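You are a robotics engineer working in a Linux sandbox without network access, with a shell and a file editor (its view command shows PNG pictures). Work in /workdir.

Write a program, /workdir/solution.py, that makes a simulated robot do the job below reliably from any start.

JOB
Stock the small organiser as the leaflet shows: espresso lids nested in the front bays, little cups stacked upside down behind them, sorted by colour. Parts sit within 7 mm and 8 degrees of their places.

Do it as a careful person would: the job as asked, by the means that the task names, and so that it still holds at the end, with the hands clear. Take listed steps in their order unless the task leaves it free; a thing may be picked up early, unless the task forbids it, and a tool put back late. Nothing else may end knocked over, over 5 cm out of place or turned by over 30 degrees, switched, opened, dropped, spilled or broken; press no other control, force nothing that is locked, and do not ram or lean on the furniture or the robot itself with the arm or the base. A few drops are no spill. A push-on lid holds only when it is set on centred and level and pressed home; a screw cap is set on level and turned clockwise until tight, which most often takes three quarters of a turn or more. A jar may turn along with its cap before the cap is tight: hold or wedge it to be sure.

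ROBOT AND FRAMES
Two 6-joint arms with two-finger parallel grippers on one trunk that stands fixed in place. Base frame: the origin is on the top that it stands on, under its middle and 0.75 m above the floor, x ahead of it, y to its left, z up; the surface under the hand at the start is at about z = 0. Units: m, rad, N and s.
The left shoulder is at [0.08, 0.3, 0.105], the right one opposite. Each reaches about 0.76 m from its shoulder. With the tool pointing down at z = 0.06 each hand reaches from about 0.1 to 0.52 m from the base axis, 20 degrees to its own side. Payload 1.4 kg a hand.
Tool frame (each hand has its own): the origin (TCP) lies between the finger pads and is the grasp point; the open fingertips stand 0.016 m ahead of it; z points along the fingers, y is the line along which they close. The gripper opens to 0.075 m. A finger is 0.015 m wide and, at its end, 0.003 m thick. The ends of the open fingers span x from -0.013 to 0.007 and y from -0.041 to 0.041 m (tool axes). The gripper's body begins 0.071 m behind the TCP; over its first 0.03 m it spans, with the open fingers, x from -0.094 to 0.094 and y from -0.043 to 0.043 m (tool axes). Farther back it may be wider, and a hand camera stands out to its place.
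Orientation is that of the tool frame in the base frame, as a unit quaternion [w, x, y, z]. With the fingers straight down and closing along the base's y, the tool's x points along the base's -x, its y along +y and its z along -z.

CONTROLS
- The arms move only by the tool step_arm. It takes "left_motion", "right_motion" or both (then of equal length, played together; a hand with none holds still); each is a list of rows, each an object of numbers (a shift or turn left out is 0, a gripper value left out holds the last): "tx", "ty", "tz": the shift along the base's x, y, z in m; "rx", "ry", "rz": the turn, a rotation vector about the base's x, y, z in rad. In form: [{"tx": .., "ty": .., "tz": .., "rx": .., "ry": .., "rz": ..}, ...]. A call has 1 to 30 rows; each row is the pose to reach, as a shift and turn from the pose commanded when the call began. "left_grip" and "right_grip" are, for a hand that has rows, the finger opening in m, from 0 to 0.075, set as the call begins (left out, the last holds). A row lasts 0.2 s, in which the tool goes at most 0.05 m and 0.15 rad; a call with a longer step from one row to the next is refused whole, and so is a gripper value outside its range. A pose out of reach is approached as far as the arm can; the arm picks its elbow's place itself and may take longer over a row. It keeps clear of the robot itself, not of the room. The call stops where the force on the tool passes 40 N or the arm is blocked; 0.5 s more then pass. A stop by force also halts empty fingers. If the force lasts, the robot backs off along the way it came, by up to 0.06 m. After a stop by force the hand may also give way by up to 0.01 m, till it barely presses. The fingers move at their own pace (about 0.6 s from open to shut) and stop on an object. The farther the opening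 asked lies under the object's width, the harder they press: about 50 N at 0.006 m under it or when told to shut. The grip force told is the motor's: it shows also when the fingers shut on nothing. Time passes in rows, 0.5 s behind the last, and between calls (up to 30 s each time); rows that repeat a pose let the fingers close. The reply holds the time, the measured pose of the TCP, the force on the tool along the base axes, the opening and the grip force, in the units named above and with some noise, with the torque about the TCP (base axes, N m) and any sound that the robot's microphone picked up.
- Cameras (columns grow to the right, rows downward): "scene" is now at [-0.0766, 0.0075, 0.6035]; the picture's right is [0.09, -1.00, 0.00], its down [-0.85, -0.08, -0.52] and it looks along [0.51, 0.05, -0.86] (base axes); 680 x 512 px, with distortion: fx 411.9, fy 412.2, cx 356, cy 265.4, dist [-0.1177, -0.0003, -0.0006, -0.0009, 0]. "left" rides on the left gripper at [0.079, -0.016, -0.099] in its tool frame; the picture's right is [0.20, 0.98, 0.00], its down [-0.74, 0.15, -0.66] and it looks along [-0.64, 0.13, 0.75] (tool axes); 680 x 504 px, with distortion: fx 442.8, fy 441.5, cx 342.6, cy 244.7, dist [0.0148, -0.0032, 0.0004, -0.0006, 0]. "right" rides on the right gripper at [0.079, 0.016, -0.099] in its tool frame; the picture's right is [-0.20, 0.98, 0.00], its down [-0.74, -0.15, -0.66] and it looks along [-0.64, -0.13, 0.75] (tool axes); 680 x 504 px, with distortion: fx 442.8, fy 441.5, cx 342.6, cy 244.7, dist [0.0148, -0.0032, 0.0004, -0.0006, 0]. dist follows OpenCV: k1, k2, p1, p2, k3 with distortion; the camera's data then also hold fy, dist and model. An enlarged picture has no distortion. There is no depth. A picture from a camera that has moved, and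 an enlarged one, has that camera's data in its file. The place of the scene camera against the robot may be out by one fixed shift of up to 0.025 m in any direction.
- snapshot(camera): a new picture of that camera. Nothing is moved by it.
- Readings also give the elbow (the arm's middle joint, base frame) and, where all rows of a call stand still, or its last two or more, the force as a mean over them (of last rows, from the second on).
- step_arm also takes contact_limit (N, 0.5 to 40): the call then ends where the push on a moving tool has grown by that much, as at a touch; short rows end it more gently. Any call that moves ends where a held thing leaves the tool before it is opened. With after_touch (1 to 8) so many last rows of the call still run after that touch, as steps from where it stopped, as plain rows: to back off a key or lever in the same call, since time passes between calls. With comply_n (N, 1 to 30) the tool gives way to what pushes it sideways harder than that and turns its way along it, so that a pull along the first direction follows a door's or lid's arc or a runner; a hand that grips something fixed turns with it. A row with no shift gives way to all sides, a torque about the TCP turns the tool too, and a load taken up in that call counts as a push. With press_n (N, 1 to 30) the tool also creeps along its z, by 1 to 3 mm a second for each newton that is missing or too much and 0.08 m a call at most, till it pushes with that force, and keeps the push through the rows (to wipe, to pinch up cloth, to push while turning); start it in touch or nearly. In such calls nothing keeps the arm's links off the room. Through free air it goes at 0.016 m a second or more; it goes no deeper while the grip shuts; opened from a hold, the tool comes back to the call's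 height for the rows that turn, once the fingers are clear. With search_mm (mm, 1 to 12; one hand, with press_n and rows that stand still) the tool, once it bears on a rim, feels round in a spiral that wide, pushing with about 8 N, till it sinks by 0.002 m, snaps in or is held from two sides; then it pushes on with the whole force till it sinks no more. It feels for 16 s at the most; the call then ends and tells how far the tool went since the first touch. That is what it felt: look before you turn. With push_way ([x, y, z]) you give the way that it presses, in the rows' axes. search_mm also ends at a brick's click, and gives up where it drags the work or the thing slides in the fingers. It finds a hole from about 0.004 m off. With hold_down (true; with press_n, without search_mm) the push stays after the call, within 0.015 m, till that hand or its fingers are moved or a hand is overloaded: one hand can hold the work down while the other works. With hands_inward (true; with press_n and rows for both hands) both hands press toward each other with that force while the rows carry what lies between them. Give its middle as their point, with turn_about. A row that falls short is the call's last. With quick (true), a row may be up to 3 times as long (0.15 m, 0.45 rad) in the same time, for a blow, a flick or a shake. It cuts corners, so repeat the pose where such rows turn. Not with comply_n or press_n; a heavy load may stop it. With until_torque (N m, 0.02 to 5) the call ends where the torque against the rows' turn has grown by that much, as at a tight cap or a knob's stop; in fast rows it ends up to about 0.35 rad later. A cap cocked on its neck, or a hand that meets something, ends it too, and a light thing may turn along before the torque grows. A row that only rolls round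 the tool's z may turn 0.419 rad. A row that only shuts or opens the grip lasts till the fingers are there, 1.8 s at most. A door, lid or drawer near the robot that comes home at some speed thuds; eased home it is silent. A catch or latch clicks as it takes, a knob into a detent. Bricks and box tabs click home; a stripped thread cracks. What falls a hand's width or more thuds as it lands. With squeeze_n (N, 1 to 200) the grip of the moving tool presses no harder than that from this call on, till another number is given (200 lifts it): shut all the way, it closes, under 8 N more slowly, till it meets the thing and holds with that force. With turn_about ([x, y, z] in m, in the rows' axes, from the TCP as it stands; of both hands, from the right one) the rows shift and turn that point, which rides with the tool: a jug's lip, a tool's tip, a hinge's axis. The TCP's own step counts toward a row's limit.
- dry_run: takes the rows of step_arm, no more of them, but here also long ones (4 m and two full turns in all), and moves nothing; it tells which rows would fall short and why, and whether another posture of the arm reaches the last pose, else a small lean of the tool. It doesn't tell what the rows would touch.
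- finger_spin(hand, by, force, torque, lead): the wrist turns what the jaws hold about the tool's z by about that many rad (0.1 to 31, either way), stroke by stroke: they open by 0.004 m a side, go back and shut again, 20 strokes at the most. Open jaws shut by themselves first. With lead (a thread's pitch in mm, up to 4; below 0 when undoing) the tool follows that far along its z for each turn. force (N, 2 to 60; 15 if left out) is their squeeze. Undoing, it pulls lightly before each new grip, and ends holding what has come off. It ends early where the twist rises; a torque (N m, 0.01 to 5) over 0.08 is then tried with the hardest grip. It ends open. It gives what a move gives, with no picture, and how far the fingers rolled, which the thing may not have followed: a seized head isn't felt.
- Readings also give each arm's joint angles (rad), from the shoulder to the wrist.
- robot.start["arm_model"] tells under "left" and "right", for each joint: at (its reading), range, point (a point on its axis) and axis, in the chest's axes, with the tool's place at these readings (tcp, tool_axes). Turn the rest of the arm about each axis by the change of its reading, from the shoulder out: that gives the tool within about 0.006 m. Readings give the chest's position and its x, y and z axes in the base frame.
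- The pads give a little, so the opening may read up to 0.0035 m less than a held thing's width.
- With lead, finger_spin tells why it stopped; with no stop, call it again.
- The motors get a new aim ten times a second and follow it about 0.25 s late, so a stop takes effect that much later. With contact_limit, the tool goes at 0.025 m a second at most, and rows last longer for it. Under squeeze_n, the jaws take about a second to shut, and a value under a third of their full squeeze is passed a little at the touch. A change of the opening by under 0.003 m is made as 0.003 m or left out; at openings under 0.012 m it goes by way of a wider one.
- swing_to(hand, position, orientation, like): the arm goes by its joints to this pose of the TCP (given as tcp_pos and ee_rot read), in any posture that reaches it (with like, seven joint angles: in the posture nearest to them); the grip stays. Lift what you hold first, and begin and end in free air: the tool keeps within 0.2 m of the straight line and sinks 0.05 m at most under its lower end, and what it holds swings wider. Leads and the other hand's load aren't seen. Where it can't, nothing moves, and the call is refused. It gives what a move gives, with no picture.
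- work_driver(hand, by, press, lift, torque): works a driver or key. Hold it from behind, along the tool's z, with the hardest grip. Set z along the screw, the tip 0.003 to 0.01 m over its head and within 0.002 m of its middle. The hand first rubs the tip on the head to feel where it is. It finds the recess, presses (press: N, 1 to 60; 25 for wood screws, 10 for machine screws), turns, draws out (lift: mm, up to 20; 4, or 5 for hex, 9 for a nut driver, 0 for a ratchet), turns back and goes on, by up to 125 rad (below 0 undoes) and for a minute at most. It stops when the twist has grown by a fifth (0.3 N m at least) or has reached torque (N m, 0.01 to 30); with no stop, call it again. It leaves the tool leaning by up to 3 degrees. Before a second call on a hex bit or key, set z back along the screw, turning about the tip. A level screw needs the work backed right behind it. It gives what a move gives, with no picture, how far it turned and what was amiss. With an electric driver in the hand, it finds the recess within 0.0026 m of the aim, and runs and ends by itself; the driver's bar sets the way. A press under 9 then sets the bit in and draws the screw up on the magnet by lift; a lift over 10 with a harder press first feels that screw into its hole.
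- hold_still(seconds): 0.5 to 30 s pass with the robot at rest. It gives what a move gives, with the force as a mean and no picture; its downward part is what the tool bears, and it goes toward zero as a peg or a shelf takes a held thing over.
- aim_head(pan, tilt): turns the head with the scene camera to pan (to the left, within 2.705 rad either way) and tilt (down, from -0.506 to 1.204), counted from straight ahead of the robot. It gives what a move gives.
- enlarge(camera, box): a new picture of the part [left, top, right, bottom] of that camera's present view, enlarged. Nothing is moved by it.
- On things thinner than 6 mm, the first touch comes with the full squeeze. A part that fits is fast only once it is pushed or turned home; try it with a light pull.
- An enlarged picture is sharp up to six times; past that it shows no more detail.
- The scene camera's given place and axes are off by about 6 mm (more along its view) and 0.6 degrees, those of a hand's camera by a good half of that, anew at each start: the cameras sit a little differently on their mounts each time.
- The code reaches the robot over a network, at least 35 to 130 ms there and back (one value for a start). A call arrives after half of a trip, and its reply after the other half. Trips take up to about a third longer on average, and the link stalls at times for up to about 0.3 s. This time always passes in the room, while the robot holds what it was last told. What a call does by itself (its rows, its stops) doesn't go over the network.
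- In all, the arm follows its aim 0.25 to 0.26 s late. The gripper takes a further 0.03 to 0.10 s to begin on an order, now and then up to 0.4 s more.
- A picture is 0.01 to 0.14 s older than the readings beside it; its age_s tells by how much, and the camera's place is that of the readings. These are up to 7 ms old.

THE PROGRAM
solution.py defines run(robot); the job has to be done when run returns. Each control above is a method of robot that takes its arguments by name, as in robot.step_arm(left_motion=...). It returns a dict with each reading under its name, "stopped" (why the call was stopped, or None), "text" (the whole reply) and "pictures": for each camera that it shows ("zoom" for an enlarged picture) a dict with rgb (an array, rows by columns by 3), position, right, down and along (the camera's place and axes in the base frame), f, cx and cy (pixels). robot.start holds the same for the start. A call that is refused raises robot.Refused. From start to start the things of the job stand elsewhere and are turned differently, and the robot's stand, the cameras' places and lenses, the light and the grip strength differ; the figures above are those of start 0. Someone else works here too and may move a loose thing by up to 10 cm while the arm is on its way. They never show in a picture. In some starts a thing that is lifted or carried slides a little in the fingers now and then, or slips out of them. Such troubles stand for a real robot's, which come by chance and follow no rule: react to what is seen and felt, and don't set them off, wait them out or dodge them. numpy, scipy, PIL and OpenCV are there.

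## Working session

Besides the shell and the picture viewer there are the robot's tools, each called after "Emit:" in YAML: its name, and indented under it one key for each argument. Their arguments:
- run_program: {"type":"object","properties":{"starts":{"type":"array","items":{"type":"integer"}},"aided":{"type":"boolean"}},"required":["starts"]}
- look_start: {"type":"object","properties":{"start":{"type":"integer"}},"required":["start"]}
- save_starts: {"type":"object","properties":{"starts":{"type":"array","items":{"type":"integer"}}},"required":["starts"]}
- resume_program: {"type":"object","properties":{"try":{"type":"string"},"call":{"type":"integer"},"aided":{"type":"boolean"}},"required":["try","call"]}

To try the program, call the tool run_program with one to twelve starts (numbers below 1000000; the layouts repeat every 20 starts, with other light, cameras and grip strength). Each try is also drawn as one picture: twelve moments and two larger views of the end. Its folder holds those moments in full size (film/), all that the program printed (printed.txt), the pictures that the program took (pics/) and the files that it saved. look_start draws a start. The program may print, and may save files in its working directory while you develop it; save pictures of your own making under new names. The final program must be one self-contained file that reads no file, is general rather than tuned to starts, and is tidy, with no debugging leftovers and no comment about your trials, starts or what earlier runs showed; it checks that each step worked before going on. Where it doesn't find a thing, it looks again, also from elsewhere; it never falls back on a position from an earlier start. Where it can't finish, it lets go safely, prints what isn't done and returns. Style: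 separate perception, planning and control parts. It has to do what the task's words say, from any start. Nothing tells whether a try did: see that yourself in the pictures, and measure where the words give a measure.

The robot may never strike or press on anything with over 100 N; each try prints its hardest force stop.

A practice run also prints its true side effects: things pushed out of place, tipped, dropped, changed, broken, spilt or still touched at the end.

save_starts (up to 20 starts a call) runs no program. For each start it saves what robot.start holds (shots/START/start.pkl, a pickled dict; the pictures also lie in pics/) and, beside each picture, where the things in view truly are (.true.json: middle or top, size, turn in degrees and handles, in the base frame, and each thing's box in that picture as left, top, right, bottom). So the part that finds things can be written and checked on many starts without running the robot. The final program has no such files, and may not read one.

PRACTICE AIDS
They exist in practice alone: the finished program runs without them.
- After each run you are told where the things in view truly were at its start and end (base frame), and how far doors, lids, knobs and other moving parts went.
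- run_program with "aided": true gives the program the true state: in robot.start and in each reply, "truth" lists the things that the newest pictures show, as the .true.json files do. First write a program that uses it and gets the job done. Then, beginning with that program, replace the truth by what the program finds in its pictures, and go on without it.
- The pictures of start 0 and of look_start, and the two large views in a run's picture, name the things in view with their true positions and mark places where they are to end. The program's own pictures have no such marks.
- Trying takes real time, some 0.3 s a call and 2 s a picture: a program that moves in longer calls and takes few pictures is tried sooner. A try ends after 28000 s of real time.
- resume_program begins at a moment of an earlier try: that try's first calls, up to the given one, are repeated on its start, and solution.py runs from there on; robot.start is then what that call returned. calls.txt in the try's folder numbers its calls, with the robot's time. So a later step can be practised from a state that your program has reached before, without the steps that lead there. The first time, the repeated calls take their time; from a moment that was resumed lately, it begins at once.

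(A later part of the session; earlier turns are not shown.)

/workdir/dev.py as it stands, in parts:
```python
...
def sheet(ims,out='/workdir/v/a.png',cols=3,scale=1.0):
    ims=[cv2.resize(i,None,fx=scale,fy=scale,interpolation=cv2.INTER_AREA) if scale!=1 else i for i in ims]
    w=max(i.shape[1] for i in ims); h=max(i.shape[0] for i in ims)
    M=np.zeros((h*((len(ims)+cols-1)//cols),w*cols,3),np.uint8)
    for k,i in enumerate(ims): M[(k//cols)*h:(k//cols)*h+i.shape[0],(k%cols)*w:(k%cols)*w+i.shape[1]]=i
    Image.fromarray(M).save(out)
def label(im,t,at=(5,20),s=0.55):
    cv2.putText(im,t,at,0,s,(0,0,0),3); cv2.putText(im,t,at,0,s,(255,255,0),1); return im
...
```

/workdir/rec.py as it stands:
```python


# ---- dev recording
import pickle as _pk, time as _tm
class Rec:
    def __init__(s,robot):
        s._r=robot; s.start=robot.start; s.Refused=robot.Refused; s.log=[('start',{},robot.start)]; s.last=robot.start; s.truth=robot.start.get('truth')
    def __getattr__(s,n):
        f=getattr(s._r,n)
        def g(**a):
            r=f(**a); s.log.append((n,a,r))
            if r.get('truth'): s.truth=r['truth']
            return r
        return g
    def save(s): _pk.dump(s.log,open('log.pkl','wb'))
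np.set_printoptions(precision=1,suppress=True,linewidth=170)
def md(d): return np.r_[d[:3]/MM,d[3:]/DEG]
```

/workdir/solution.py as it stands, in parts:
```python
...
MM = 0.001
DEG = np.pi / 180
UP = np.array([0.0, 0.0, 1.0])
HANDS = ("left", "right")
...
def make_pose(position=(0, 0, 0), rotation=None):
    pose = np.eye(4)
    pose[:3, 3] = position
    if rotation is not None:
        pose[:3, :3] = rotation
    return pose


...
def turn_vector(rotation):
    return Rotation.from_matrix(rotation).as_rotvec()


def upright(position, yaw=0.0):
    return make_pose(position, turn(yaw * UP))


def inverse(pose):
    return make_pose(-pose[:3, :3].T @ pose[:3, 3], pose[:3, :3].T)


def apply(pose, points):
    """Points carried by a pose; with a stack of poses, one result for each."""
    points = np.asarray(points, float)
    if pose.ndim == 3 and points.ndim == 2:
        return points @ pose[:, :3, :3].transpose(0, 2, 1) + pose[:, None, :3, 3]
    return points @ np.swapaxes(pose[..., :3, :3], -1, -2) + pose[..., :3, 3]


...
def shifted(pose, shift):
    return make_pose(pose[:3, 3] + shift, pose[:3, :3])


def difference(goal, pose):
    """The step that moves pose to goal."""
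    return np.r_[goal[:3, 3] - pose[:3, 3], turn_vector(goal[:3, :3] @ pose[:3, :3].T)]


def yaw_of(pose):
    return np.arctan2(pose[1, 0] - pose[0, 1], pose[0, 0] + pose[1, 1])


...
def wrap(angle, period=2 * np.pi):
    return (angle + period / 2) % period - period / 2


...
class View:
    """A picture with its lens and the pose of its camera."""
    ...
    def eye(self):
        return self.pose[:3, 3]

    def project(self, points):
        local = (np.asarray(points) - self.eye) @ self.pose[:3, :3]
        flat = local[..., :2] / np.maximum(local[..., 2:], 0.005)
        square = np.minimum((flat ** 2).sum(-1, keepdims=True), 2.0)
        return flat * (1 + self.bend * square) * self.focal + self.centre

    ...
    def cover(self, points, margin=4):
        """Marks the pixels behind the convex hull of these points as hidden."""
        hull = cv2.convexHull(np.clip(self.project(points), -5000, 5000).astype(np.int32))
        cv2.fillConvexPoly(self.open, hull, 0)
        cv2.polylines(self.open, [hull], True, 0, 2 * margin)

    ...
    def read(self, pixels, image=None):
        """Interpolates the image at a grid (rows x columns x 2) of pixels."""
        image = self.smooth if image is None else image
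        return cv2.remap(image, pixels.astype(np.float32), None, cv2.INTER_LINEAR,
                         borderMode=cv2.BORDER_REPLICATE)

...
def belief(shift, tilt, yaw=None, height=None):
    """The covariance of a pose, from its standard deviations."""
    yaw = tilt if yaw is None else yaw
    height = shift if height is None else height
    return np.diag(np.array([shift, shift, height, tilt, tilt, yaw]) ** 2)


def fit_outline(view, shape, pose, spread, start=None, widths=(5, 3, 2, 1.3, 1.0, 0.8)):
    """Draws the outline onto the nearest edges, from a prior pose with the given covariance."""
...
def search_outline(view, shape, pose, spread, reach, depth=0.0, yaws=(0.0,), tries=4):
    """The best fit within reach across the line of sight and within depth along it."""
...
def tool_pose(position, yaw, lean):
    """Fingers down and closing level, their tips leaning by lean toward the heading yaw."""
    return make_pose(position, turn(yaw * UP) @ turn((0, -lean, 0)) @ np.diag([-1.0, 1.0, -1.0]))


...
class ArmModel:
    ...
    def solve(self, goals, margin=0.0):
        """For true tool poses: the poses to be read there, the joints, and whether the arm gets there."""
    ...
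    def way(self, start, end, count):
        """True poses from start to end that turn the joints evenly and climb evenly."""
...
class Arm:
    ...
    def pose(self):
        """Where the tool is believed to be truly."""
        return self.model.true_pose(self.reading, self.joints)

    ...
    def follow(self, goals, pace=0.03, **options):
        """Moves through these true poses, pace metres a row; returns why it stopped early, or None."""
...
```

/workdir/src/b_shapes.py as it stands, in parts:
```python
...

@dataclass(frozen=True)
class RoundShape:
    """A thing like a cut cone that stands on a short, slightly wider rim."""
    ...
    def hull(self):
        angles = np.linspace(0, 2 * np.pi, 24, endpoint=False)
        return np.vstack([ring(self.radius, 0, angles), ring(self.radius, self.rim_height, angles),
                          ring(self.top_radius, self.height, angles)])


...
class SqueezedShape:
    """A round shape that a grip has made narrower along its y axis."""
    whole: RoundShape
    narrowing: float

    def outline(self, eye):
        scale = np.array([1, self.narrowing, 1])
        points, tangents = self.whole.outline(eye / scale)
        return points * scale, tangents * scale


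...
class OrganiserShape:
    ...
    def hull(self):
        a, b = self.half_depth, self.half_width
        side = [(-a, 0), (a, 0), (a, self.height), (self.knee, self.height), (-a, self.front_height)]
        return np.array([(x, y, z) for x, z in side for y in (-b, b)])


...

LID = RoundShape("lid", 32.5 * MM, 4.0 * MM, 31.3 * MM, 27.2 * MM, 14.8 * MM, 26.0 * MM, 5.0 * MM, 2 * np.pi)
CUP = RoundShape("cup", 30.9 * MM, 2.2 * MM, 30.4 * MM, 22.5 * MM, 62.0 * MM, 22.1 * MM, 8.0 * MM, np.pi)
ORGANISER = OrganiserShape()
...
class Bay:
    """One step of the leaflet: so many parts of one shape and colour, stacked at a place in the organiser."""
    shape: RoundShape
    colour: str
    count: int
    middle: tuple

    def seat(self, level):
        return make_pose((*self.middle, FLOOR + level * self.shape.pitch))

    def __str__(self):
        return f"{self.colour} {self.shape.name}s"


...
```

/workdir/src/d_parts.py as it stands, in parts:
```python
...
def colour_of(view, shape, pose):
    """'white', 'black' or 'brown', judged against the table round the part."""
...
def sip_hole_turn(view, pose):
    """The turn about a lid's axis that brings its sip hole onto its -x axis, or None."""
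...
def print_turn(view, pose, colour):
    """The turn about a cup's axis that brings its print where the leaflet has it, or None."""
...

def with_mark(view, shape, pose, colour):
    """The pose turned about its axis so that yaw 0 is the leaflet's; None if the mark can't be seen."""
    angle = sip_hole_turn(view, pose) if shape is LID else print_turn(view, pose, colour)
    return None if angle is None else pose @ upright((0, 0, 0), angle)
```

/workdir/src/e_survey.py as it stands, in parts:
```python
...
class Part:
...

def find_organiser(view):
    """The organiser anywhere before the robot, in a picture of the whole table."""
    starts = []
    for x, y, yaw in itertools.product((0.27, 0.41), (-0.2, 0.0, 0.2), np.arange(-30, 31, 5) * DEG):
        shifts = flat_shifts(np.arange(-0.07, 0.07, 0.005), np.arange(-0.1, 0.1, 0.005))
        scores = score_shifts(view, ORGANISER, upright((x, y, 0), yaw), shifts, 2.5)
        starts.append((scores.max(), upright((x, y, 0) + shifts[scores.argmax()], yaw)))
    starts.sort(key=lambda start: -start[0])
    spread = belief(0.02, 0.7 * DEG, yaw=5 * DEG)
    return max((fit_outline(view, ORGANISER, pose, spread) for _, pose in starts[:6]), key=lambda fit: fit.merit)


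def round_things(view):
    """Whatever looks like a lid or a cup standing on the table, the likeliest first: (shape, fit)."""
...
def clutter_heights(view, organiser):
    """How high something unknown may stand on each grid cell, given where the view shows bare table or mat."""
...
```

View /workdir/v/a.png

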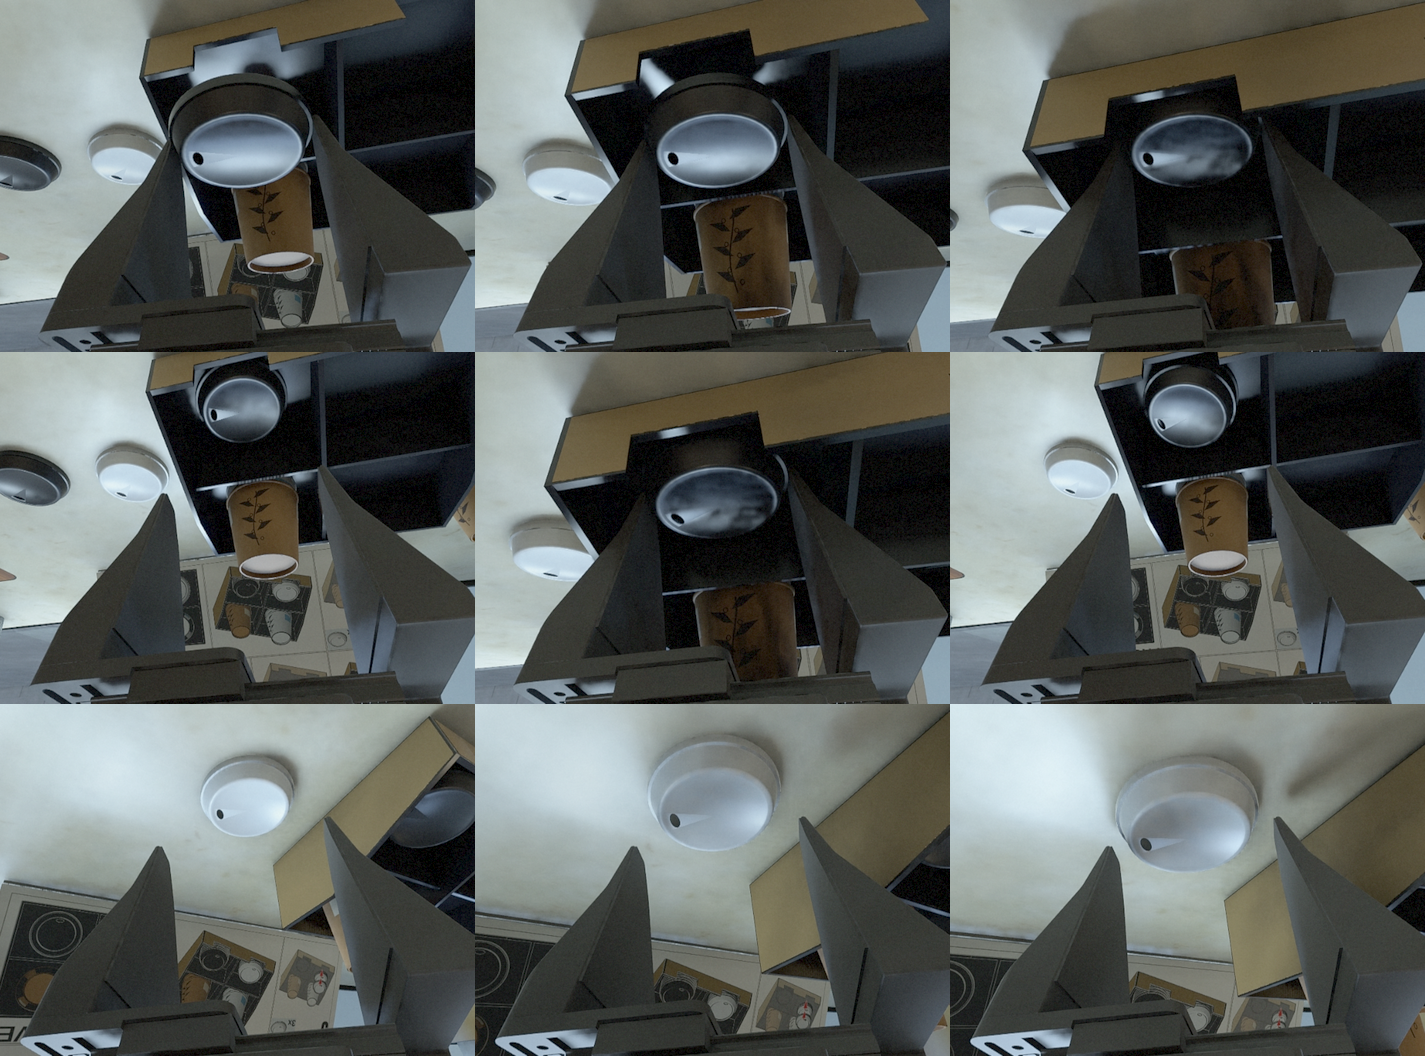

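```bash
cd /workdir && python3 - <<'EOF'
from dev import *
ims=[]
for s in range(20):
    st=pickle.load(open(f'shots/{s}/start.pkl','rb')); t=json.load(open(f'shots/{s}/pics/000_scene.true.json'))['things']
    o=[x for x in t if x['name']=='small organiser'][0]
    print(s,o['centre'][:2],o['yaw'],st['left_tcp_pos'],st['right_tcp_pos'],[(x['name'][:5],x['centre']) for x in t if x['name'] in('cup lid','paper cup')][:3])
    if s in (1,2,5,8,12,13): ims.append(label((255*(st['pictures']['scene']['rgb']/255)**.7).astype(np.uint8),str(s)))
sheet(ims,cols=3,scale=0.7)
EOF
```

```text
0 [0.332, 0.025] -90.0 [0.3984, 0.2953, 0.1221] [0.3994, -0.2967, 0.1187] [('cup l', [0.346, 0.387, 0.041]), ('cup l', [0.346, 0.387, 0.035]), ('paper', [0.39, -0.42, 0.065])]
1 [0.282, 0.025] -90.0 [0.3898, 0.2198, 0.1226] [0.3983, -0.2965, 0.1268] [('paper', [0.34, -0.42, 0.065]), ('paper', [0.476, 0.387, 0.157]), ('paper', [0.476, 0.387, 0.173])]
2 [0.332, -0.075] -90.0 [0.3887, 0.2201, 0.1241] [0.3995, -0.296, 0.1189] [('cup l', [0.346, 0.287, 0.041]), ('cup l', [0.346, 0.287, 0.035]), ('paper', [0.526, 0.287, 0.157])]
3 [0.332, 0.025] -90.0 [0.3992, 0.2885, 0.1079] [0.4005, -0.2959, 0.1157] [('cup l', [0.346, 0.388, 0.041]), ('cup l', [0.346, 0.388, 0.035]), ('paper', [0.39, -0.42, 0.065])]
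4 [0.358, -0.075] -91.0 [0.3877, 0.2205, 0.1295] [0.3992, -0.2969, 0.1187] [('cup l', [0.346, 0.287, 0.041]), ('cup l', [0.346, 0.287, 0.035]), ('cup l', [0.346, 0.287, 0.029])]
5 [0.332, 0.025] -90.0 [0.3983, 0.2956, 0.1217] [0.3993, -0.2969, 0.1188] [('cup l', [0.346, 0.387, 0.041]), ('cup l', [0.346, 0.387, 0.035]), ('paper', [0.39, -0.42, 0.065])]
6 [0.282, -0.075] -90.0 [0.307, 0.2971, 0.1262] [0.399, -0.2963, 0.119] [('cup l', [0.296, 0.287, 0.041]), ('cup l', [0.296, 0.287, 0.035]), ('cup l', [0.296, 0.287, 0.029])]
7 [0.332, 0.025] -90.0 [0.3984, 0.2944, 0.1194] [0.3999, -0.2966, 0.1167] [('cup l', [0.346, 0.387, 0.041]), ('cup l', [0.346, 0.387, 0.035]), ('paper', [0.39, -0.42, 0.065])]
8 [0.282, 0.025] -90.0 [0.3881, 0.2208, 0.1281] [0.3987, -0.2963, 0.1189] [('paper', [0.34, -0.42, 0.065]), ('paper', [0.476, 0.387, 0.173]), ('cup l', [0.296, 0.387, 0.041])]
9 [0.332, -0.075] -90.0 [0.3867, 0.221, 0.1492] [0.3955, -0.2964, 0.1261] [('cup l', [0.346, 0.287, 0.041]), ('cup l', [0.346, 0.287, 0.035]), ('cup l', [0.346, 0.287, 0.029])]
10 [0.332, -0.025] -90.0 [0.3862, 0.2212, 0.1357] [0.3986, -0.2964, 0.1191] [('cup l', [0.346, 0.337, 0.041]), ('cup l', [0.346, 0.337, 0.035]), ('cup l', [0.265, -0.375, 0.009])]
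11 [0.332, 0.025] -90.0 [0.3985, 0.296, 0.1231] [0.3977, -0.297, 0.1262] [('cup l', [0.346, 0.387, 0.041]), ('cup l', [0.346, 0.387, 0.035]), ('paper', [0.39, -0.42, 0.065])]
12 [0.324, 0.025] -89.0 [0.3999, 0.2944, 0.1218] [0.3991, -0.2962, 0.1189] [('cup l', [0.346, 0.387, 0.041]), ('cup l', [0.346, 0.387, 0.035]), ('paper', [0.39, -0.42, 0.065])]
13 [0.332, 0.025] -90.0 [0.398, 0.2956, 0.1211] [0.4002, -0.2968, 0.1169] [('cup l', [0.346, 0.387, 0.041]), ('cup l', [0.346, 0.387, 0.035]), ('paper', [0.39, -0.42, 0.065])]
14 [0.332, 0.025] -90.0 [0.3987, 0.2955, 0.1212] [0.3987, -0.2968, 0.1188] [('cup l', [0.346, 0.387, 0.041]), ('cup l', [0.346, 0.387, 0.035]), ('paper', [0.39, -0.42, 0.065])]
15 [0.332, 0.025] -90.0 [0.3976, 0.2958, 0.1209] [0.3992, -0.2964, 0.1192] [('cup l', [0.346, 0.387, 0.041]), ('cup l', [0.346, 0.387, 0.035]), ('paper', [0.39, -0.42, 0.065])]
16 [0.332, 0.025] -90.0 [0.3981, 0.2952, 0.121] [0.3988, -0.2967, 0.1172] [('cup l', [0.346, 0.387, 0.041]), ('cup l', [0.346, 0.387, 0.035]), ('paper', [0.39, -0.42, 0.065])]
17 [0.323, 0.026] -90.0 [0.399, 0.2956, 0.1249] [0.3956, -0.2965, 0.125] [('cup l', [0.346, 0.387, 0.041]), ('cup l', [0.346, 0.387, 0.035]), ('paper', [0.39, -0.42, 0.065])]
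18 [0.332, 0.025] -90.0 [0.3986, 0.2956, 0.1218] [0.3984, -0.2964, 0.1184] [('cup l', [0.346, 0.387, 0.041]), ('cup l', [0.346, 0.387, 0.035]), ('paper', [0.39, -0.42, 0.065])]
19 [0.332, 0.025] -90.0 [0.399, 0.2951, 0.1209] [0.399, -0.2961, 0.1191] [('cup l', [0.346, 0.387, 0.041]), ('cup l', [0.346, 0.387, 0.035]), ('paper', [0.39, -0.42, 0.065])]
```

View /workdir/v/a.png

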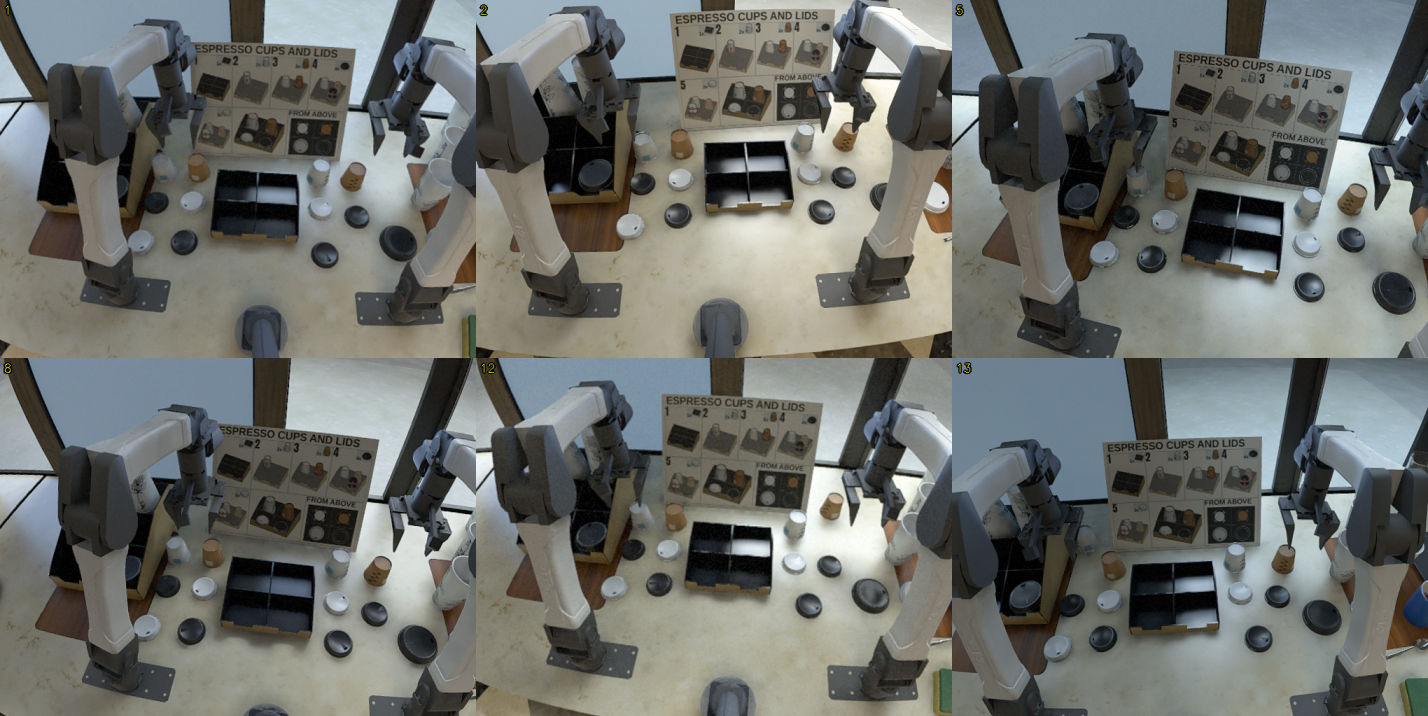

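```bash
cd /workdir && python3 - <<'EOF'
s=open('/workdir/src/b_shapes.py').read()
s=s.replace('''    """A round shape that a grip has made narrower along its y axis."""
    whole: RoundShape
    narrowing: float

    def outline(self, eye):
        scale = np.array([1, self.narrowing, 1])
        points, tangents = self.whole.outline(eye / scale)
        return points * scale, tangents * scale
''','''    """A round shape that a grip has put out of shape by the matrix warp."""
    whole: RoundShape
    warp: np.ndarray

    def outline(self, eye):
        points, tangents = self.whole.outline(np.linalg.solve(self.warp, eye))
        return points @ self.warp.T, tangents @ self.warp.T


@dataclass(frozen=True)
class CrownShape:
    """What shows of a round shape that stands in a bay."""
    whole: RoundShape

    def outline(self, eye):
        points, tangents = self.whole.outline(eye)
        upper = points[:, 2] > 0.5 * self.whole.height
        return points[upper], tangents[upper]
''')
s=s.replace("26.0 * MM, 5.0 * MM, 2 * np.pi","26.0 * MM, 5.5 * MM, 2 * np.pi").replace("22.1 * MM, 8.0 * MM, np.pi","22.1 * MM, 12.0 * MM, np.pi")
i=s.index("    middle: tuple\n")
s=s[:i]+'''    floor: tuple    # its middle

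    def seat(self, level):
        return make_pose(self.floor + level * self.shape.pitch * UP)

    def __str__(self):
        return f"{self.colour} {self.shape.name}s"


BAY_HALF_SIZE = np.array([36.8, 48.0]) * MM
LEAFLET = (Bay(CUP, "white", 2, (38.3 * MM, 49.5 * MM, 28 * MM)), Bay(CUP, "brown", 2, (38.3 * MM, -49.5 * MM, 28 * MM)),
           Bay(LID, "black", 4, (-38.3 * MM, -49.5 * MM, 6 * MM)), Bay(LID, "white", 3, (-38.3 * MM, 49.5 * MM, 6 * MM)))


'''
open('/workdir/src/b_shapes.py','w').write(s)

s=open('/workdir/src/d_parts.py').read()
i=s.index("def with_mark")
s=s[:i]+'''def mark_turn(view, shape, pose, colour):
    """The turn about the part's axis that makes yaw 0 the leaflet's; None if its mark can't be seen."""
    angle = sip_hole_turn(view, pose) if shape is LID else print_turn(view, pose, colour)
    return None if angle is None else wrap(angle, shape.period)


'''
open('/workdir/src/d_parts.py','w').write(s)

s=open('/workdir/src/e_survey.py').read()
s=s.rstrip('\n')+'''


class Table:
    """What is known of the things on the table."""

    def __init__(self):
        self.organiser = None
        self.loose = []
        self.stocked = {bay: [] for bay in LEAFLET}    # the parts' poses in the organiser
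        self.clutter = None

    def lacking(self, bay):
        return bay.count - len(self.stocked[bay])

    def loose_for(self, bay):
        return [part for part in self.loose if part.shape is bay.shape and part.colour == bay.colour]

    def all_found(self):
        return all(len(self.loose_for(bay)) >= self.lacking(bay) for bay in LEAFLET)

    def in_bays(self):
        return [Part(bay.shape, bay.colour, self.organiser @ pose) for bay in LEAFLET for pose in self.stocked[bay]]

    def is_free(self, place):
        """Whether a part that isn't known yet could stand here."""
        outside = np.abs(apply(inverse(self.organiser), place)[:2]) - (ORGANISER.half_depth, ORGANISER.half_width)
        return outside.max() > 0.02 and all(np.linalg.norm(part.place - place) > 0.052 for part in self.loose)


class Surveyor:
    """Keeps the table up to date with the scene camera. The arms must be out of its sight."""
    AIMS = ((0.0, 0.95), (-0.45, 0.95), (0.45, 0.95), (0.0, 1.2))

    def __init__(self, robot, table):
        self.robot, self.table = robot, table
        self.aim = None
        self.lift, self.twist = 0.0, np.eye(3)    # by which the camera's given pose is put right

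    def _view(self, picture):
        view = View(picture)
        view.pose = make_pose(view.eye + self.lift * UP, view.pose[:3, :3] @ self.twist)
        return view

    def wide(self, aim):
        if aim != self.aim:
            self.robot.aim_head(pan=aim[0], tilt=aim[1])
            self.aim = aim
        return self._view(self.robot.snapshot(camera="scene")["pictures"]["scene"])

    def enlarged(self, wide, points):
        """A new, enlarged picture of where these points lie in the wide view."""
        pixels, whole = wide.project(points), np.array([wide.width, wide.height])
        size = whole * np.clip(((np.ptp(pixels, axis=0) + 24) / whole).max(), 1 / 5, 1)
        corner = np.clip((pixels.min(0) + pixels.max(0) - size) / 2, 0, whole - size)
        box = [int(value) for value in (*corner, *(corner + size))]
        return self._view(self.robot.enlarge(camera="scene", box=box)["pictures"]["zoom"])

    def survey(self):
        """Returns whether the organiser was found."""
        for aim in self.AIMS:
            if self._track_organiser(self.wide(aim)):
                break
        else:
            return False
        wide = self.latest if self.aim == self.AIMS[0] else self.wide(self.AIMS[0])
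        self.table.loose = [part for part in self.table.loose if self._still_there(wide, part)]
        self._cover(wide, [])
        if not self.table.all_found():
            self._discover(wide)
        for aim in self.AIMS[1:]:
            if not self.table.all_found():
                self._discover(self._cover(self.wide(aim), []))
        self.table.clutter = clutter_heights(self._cover(wide, self.table.loose), self.table.organiser)
        return True

    def _cover(self, view, parts):
        view.cover(apply(self.table.organiser, ORGANISER.hull()), 2)
        for part in parts + self.table.in_bays():
            view.cover(apply(part.pose, part.shape.hull()), 3)
        return view

    def _track_organiser(self, wide):
        self.latest, known = wide, self.table.organiser
        if known is not None:
            fit = fit_outline(wide, ORGANISER, known, belief(4 * MM, 0.05 * DEG, yaw=2 * DEG, height=0.2 * MM))
            step = difference(fit.pose, known)
            if fit.merit > 0.4 and np.linalg.norm(step[:3]) < 2 * MM and abs(step[5]) < 1 * DEG:
                return True
        fit = find_organiser(wide)
        if fit.merit < 0.35:
            return False
        close = self.enlarged(wide, apply(fit.pose, ORGANISER.hull()))
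        tilt = 0.7 * DEG if known is None else 0.1 * DEG
        fit = search_outline(close, ORGANISER, upright(fit.pose[:3, 3], yaw_of(fit.pose)),
                             belief(0.015, tilt, yaw=2 * DEG), 6 * MM, 8 * MM)
        self.last_fit = fit
        if fit.merit < 0.4:
            return False
        if known is None:
            level = upright((0, 0, 0), yaw_of(fit.pose))[:3, :3] @ fit.pose[:3, :3].T
            place = close.eye + level @ (fit.pose[:3, 3] - close.eye)
            self.lift, self.twist = -place[2], close.pose[:3, :3].T @ level @ close.pose[:3, :3]
            wide.pose = make_pose(wide.eye + self.lift * UP, wide.pose[:3, :3] @ self.twist)
            self.table.organiser = upright(place * (1, 1, 0), yaw_of(fit.pose))
        else:
            self.table.organiser = upright(on_table(close, fit.pose[:3, 3]), yaw_of(fit.pose))
        return True

    def _still_there(self, wide, part):
        fit = fit_outline(wide, part.shape, part.pose, belief(3 * MM, 0.3 * DEG, height=1 * MM), widths=(1.5, 1.0, 0.8))
        return fit.merit > 0.36 and np.linalg.norm(fit.pose[:3, 3] - part.place) < 4 * MM

    def _discover(self, wide):
        """Adds the parts that the wide view hints at and an enlarged one bears out."""
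        hints = [(shape, fit.pose) for shape, fit in round_things(wide)]
        for _ in range(8):
            hints = [hint for hint in hints if self.table.is_free(hint[1][:3, 3])]
            if not hints or self.table.all_found():
                return
            near = [np.linalg.norm(pose[:3, 3] - hints[0][1][:3, 3]) < 0.15 for _, pose in hints]
            group = list(itertools.compress(hints, near))
            hints = list(itertools.compress(hints, np.logical_not(near)))
            close = self.enlarged(wide, np.vstack([apply(pose, shape.hull()) for shape, pose in group]))
            spread = belief(5 * MM, 0.3 * DEG, height=3 * MM)
            fits = [(shape, search_outline(close, shape, pose, spread, 6 * MM, tries=2)) for shape, pose in group]
            for shape, fit in sorted(fits, key=lambda item: -item[1].merit):
                self._admit(close, shape, fit)

    def _admit(self, view, shape, fit):
        place, colour = on_table(view, fit.pose[:3, 3]), colour_of(view, shape, fit.pose)
        if fit.merit > 0.42 and colour and self.table.is_free(place):
            angle = mark_turn(view, shape, fit.pose, colour)
            if angle is not None or fit.merit > 0.6:
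                yaw = yaw_of(fit.pose) + (angle or 0.0)
                self.table.loose.append(Part(shape, colour, upright(place, yaw), angle is not None))


'''
s=s.replace('''def find_organiser(view):''','''def on_table(view, point):
    """Where the line of sight through the point meets the table."""
    return view.eye + (point - view.eye) * view.eye[2] / (view.eye[2] - point[2])


def find_organiser(view):''')
s=s.replace("@dataclass\nclass Part:","@dataclass(eq=False)\nclass Part:")
open('/workdir/src/e_survey.py','w').write(s)
EOF
cat > e.py <<'EOF'
def run(robot):
    r=Rec(robot)
    try: test(r)
    finally: r.save()
def test(r):
    arms=[Arm(r,h) for h in HANDS]
    def about(a,heading,rad=0.19,z=0.15): return tool_pose((*(a.model.foot+rad*np.array([np.cos(heading),np.sin(heading)])),z),heading,10*DEG)
    for a in arms:
        back=shifted(a.pose,(-0.12,0,0.03))
        a.follow([back,*a.model.way(back,about(a,0),6)[1:],*a.model.way(about(a,0),about(a,a.side*70*DEG),10)[1:]])
        a.view()
    t=Table(); s=Surveyor(r,t)
    print(s.survey(),s.last_fit.support,t.organiser[:3,3]/MM,yaw_of(t.organiser)/DEG,s.lift,turn_vector(s.twist)/DEG)
    for p in t.loose: print(p,p.marked,yaw_of(p.pose)/DEG-90)
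    for a in arms:
        ready,park=about(a,0),about(a,a.side*70*DEG)
        g1=t.organiser@tool_pose((-0.10,a.side*0.07,0.125),-a.side*20*DEG,15*DEG)
        g2=t.organiser@tool_pose((-0.06,a.side*0.12,0.135),-a.side*75*DEG,20*DEG)
        a.follow([*a.model.way(a.pose,ready,10)[1:],*a.model.way(ready,g1,10)[1:]]); a.view()
        a.follow(a.model.way(a.pose,g2,10)[1:]); a.view()
        a.follow([*a.model.way(a.pose,ready,10)[1:],*a.model.way(ready,park,10)[1:]])
EOF
cat src/*.py rec.py e.py > solution.py; python3 -c "exec(open('solution.py').read())"
```

```text
(no output)
```

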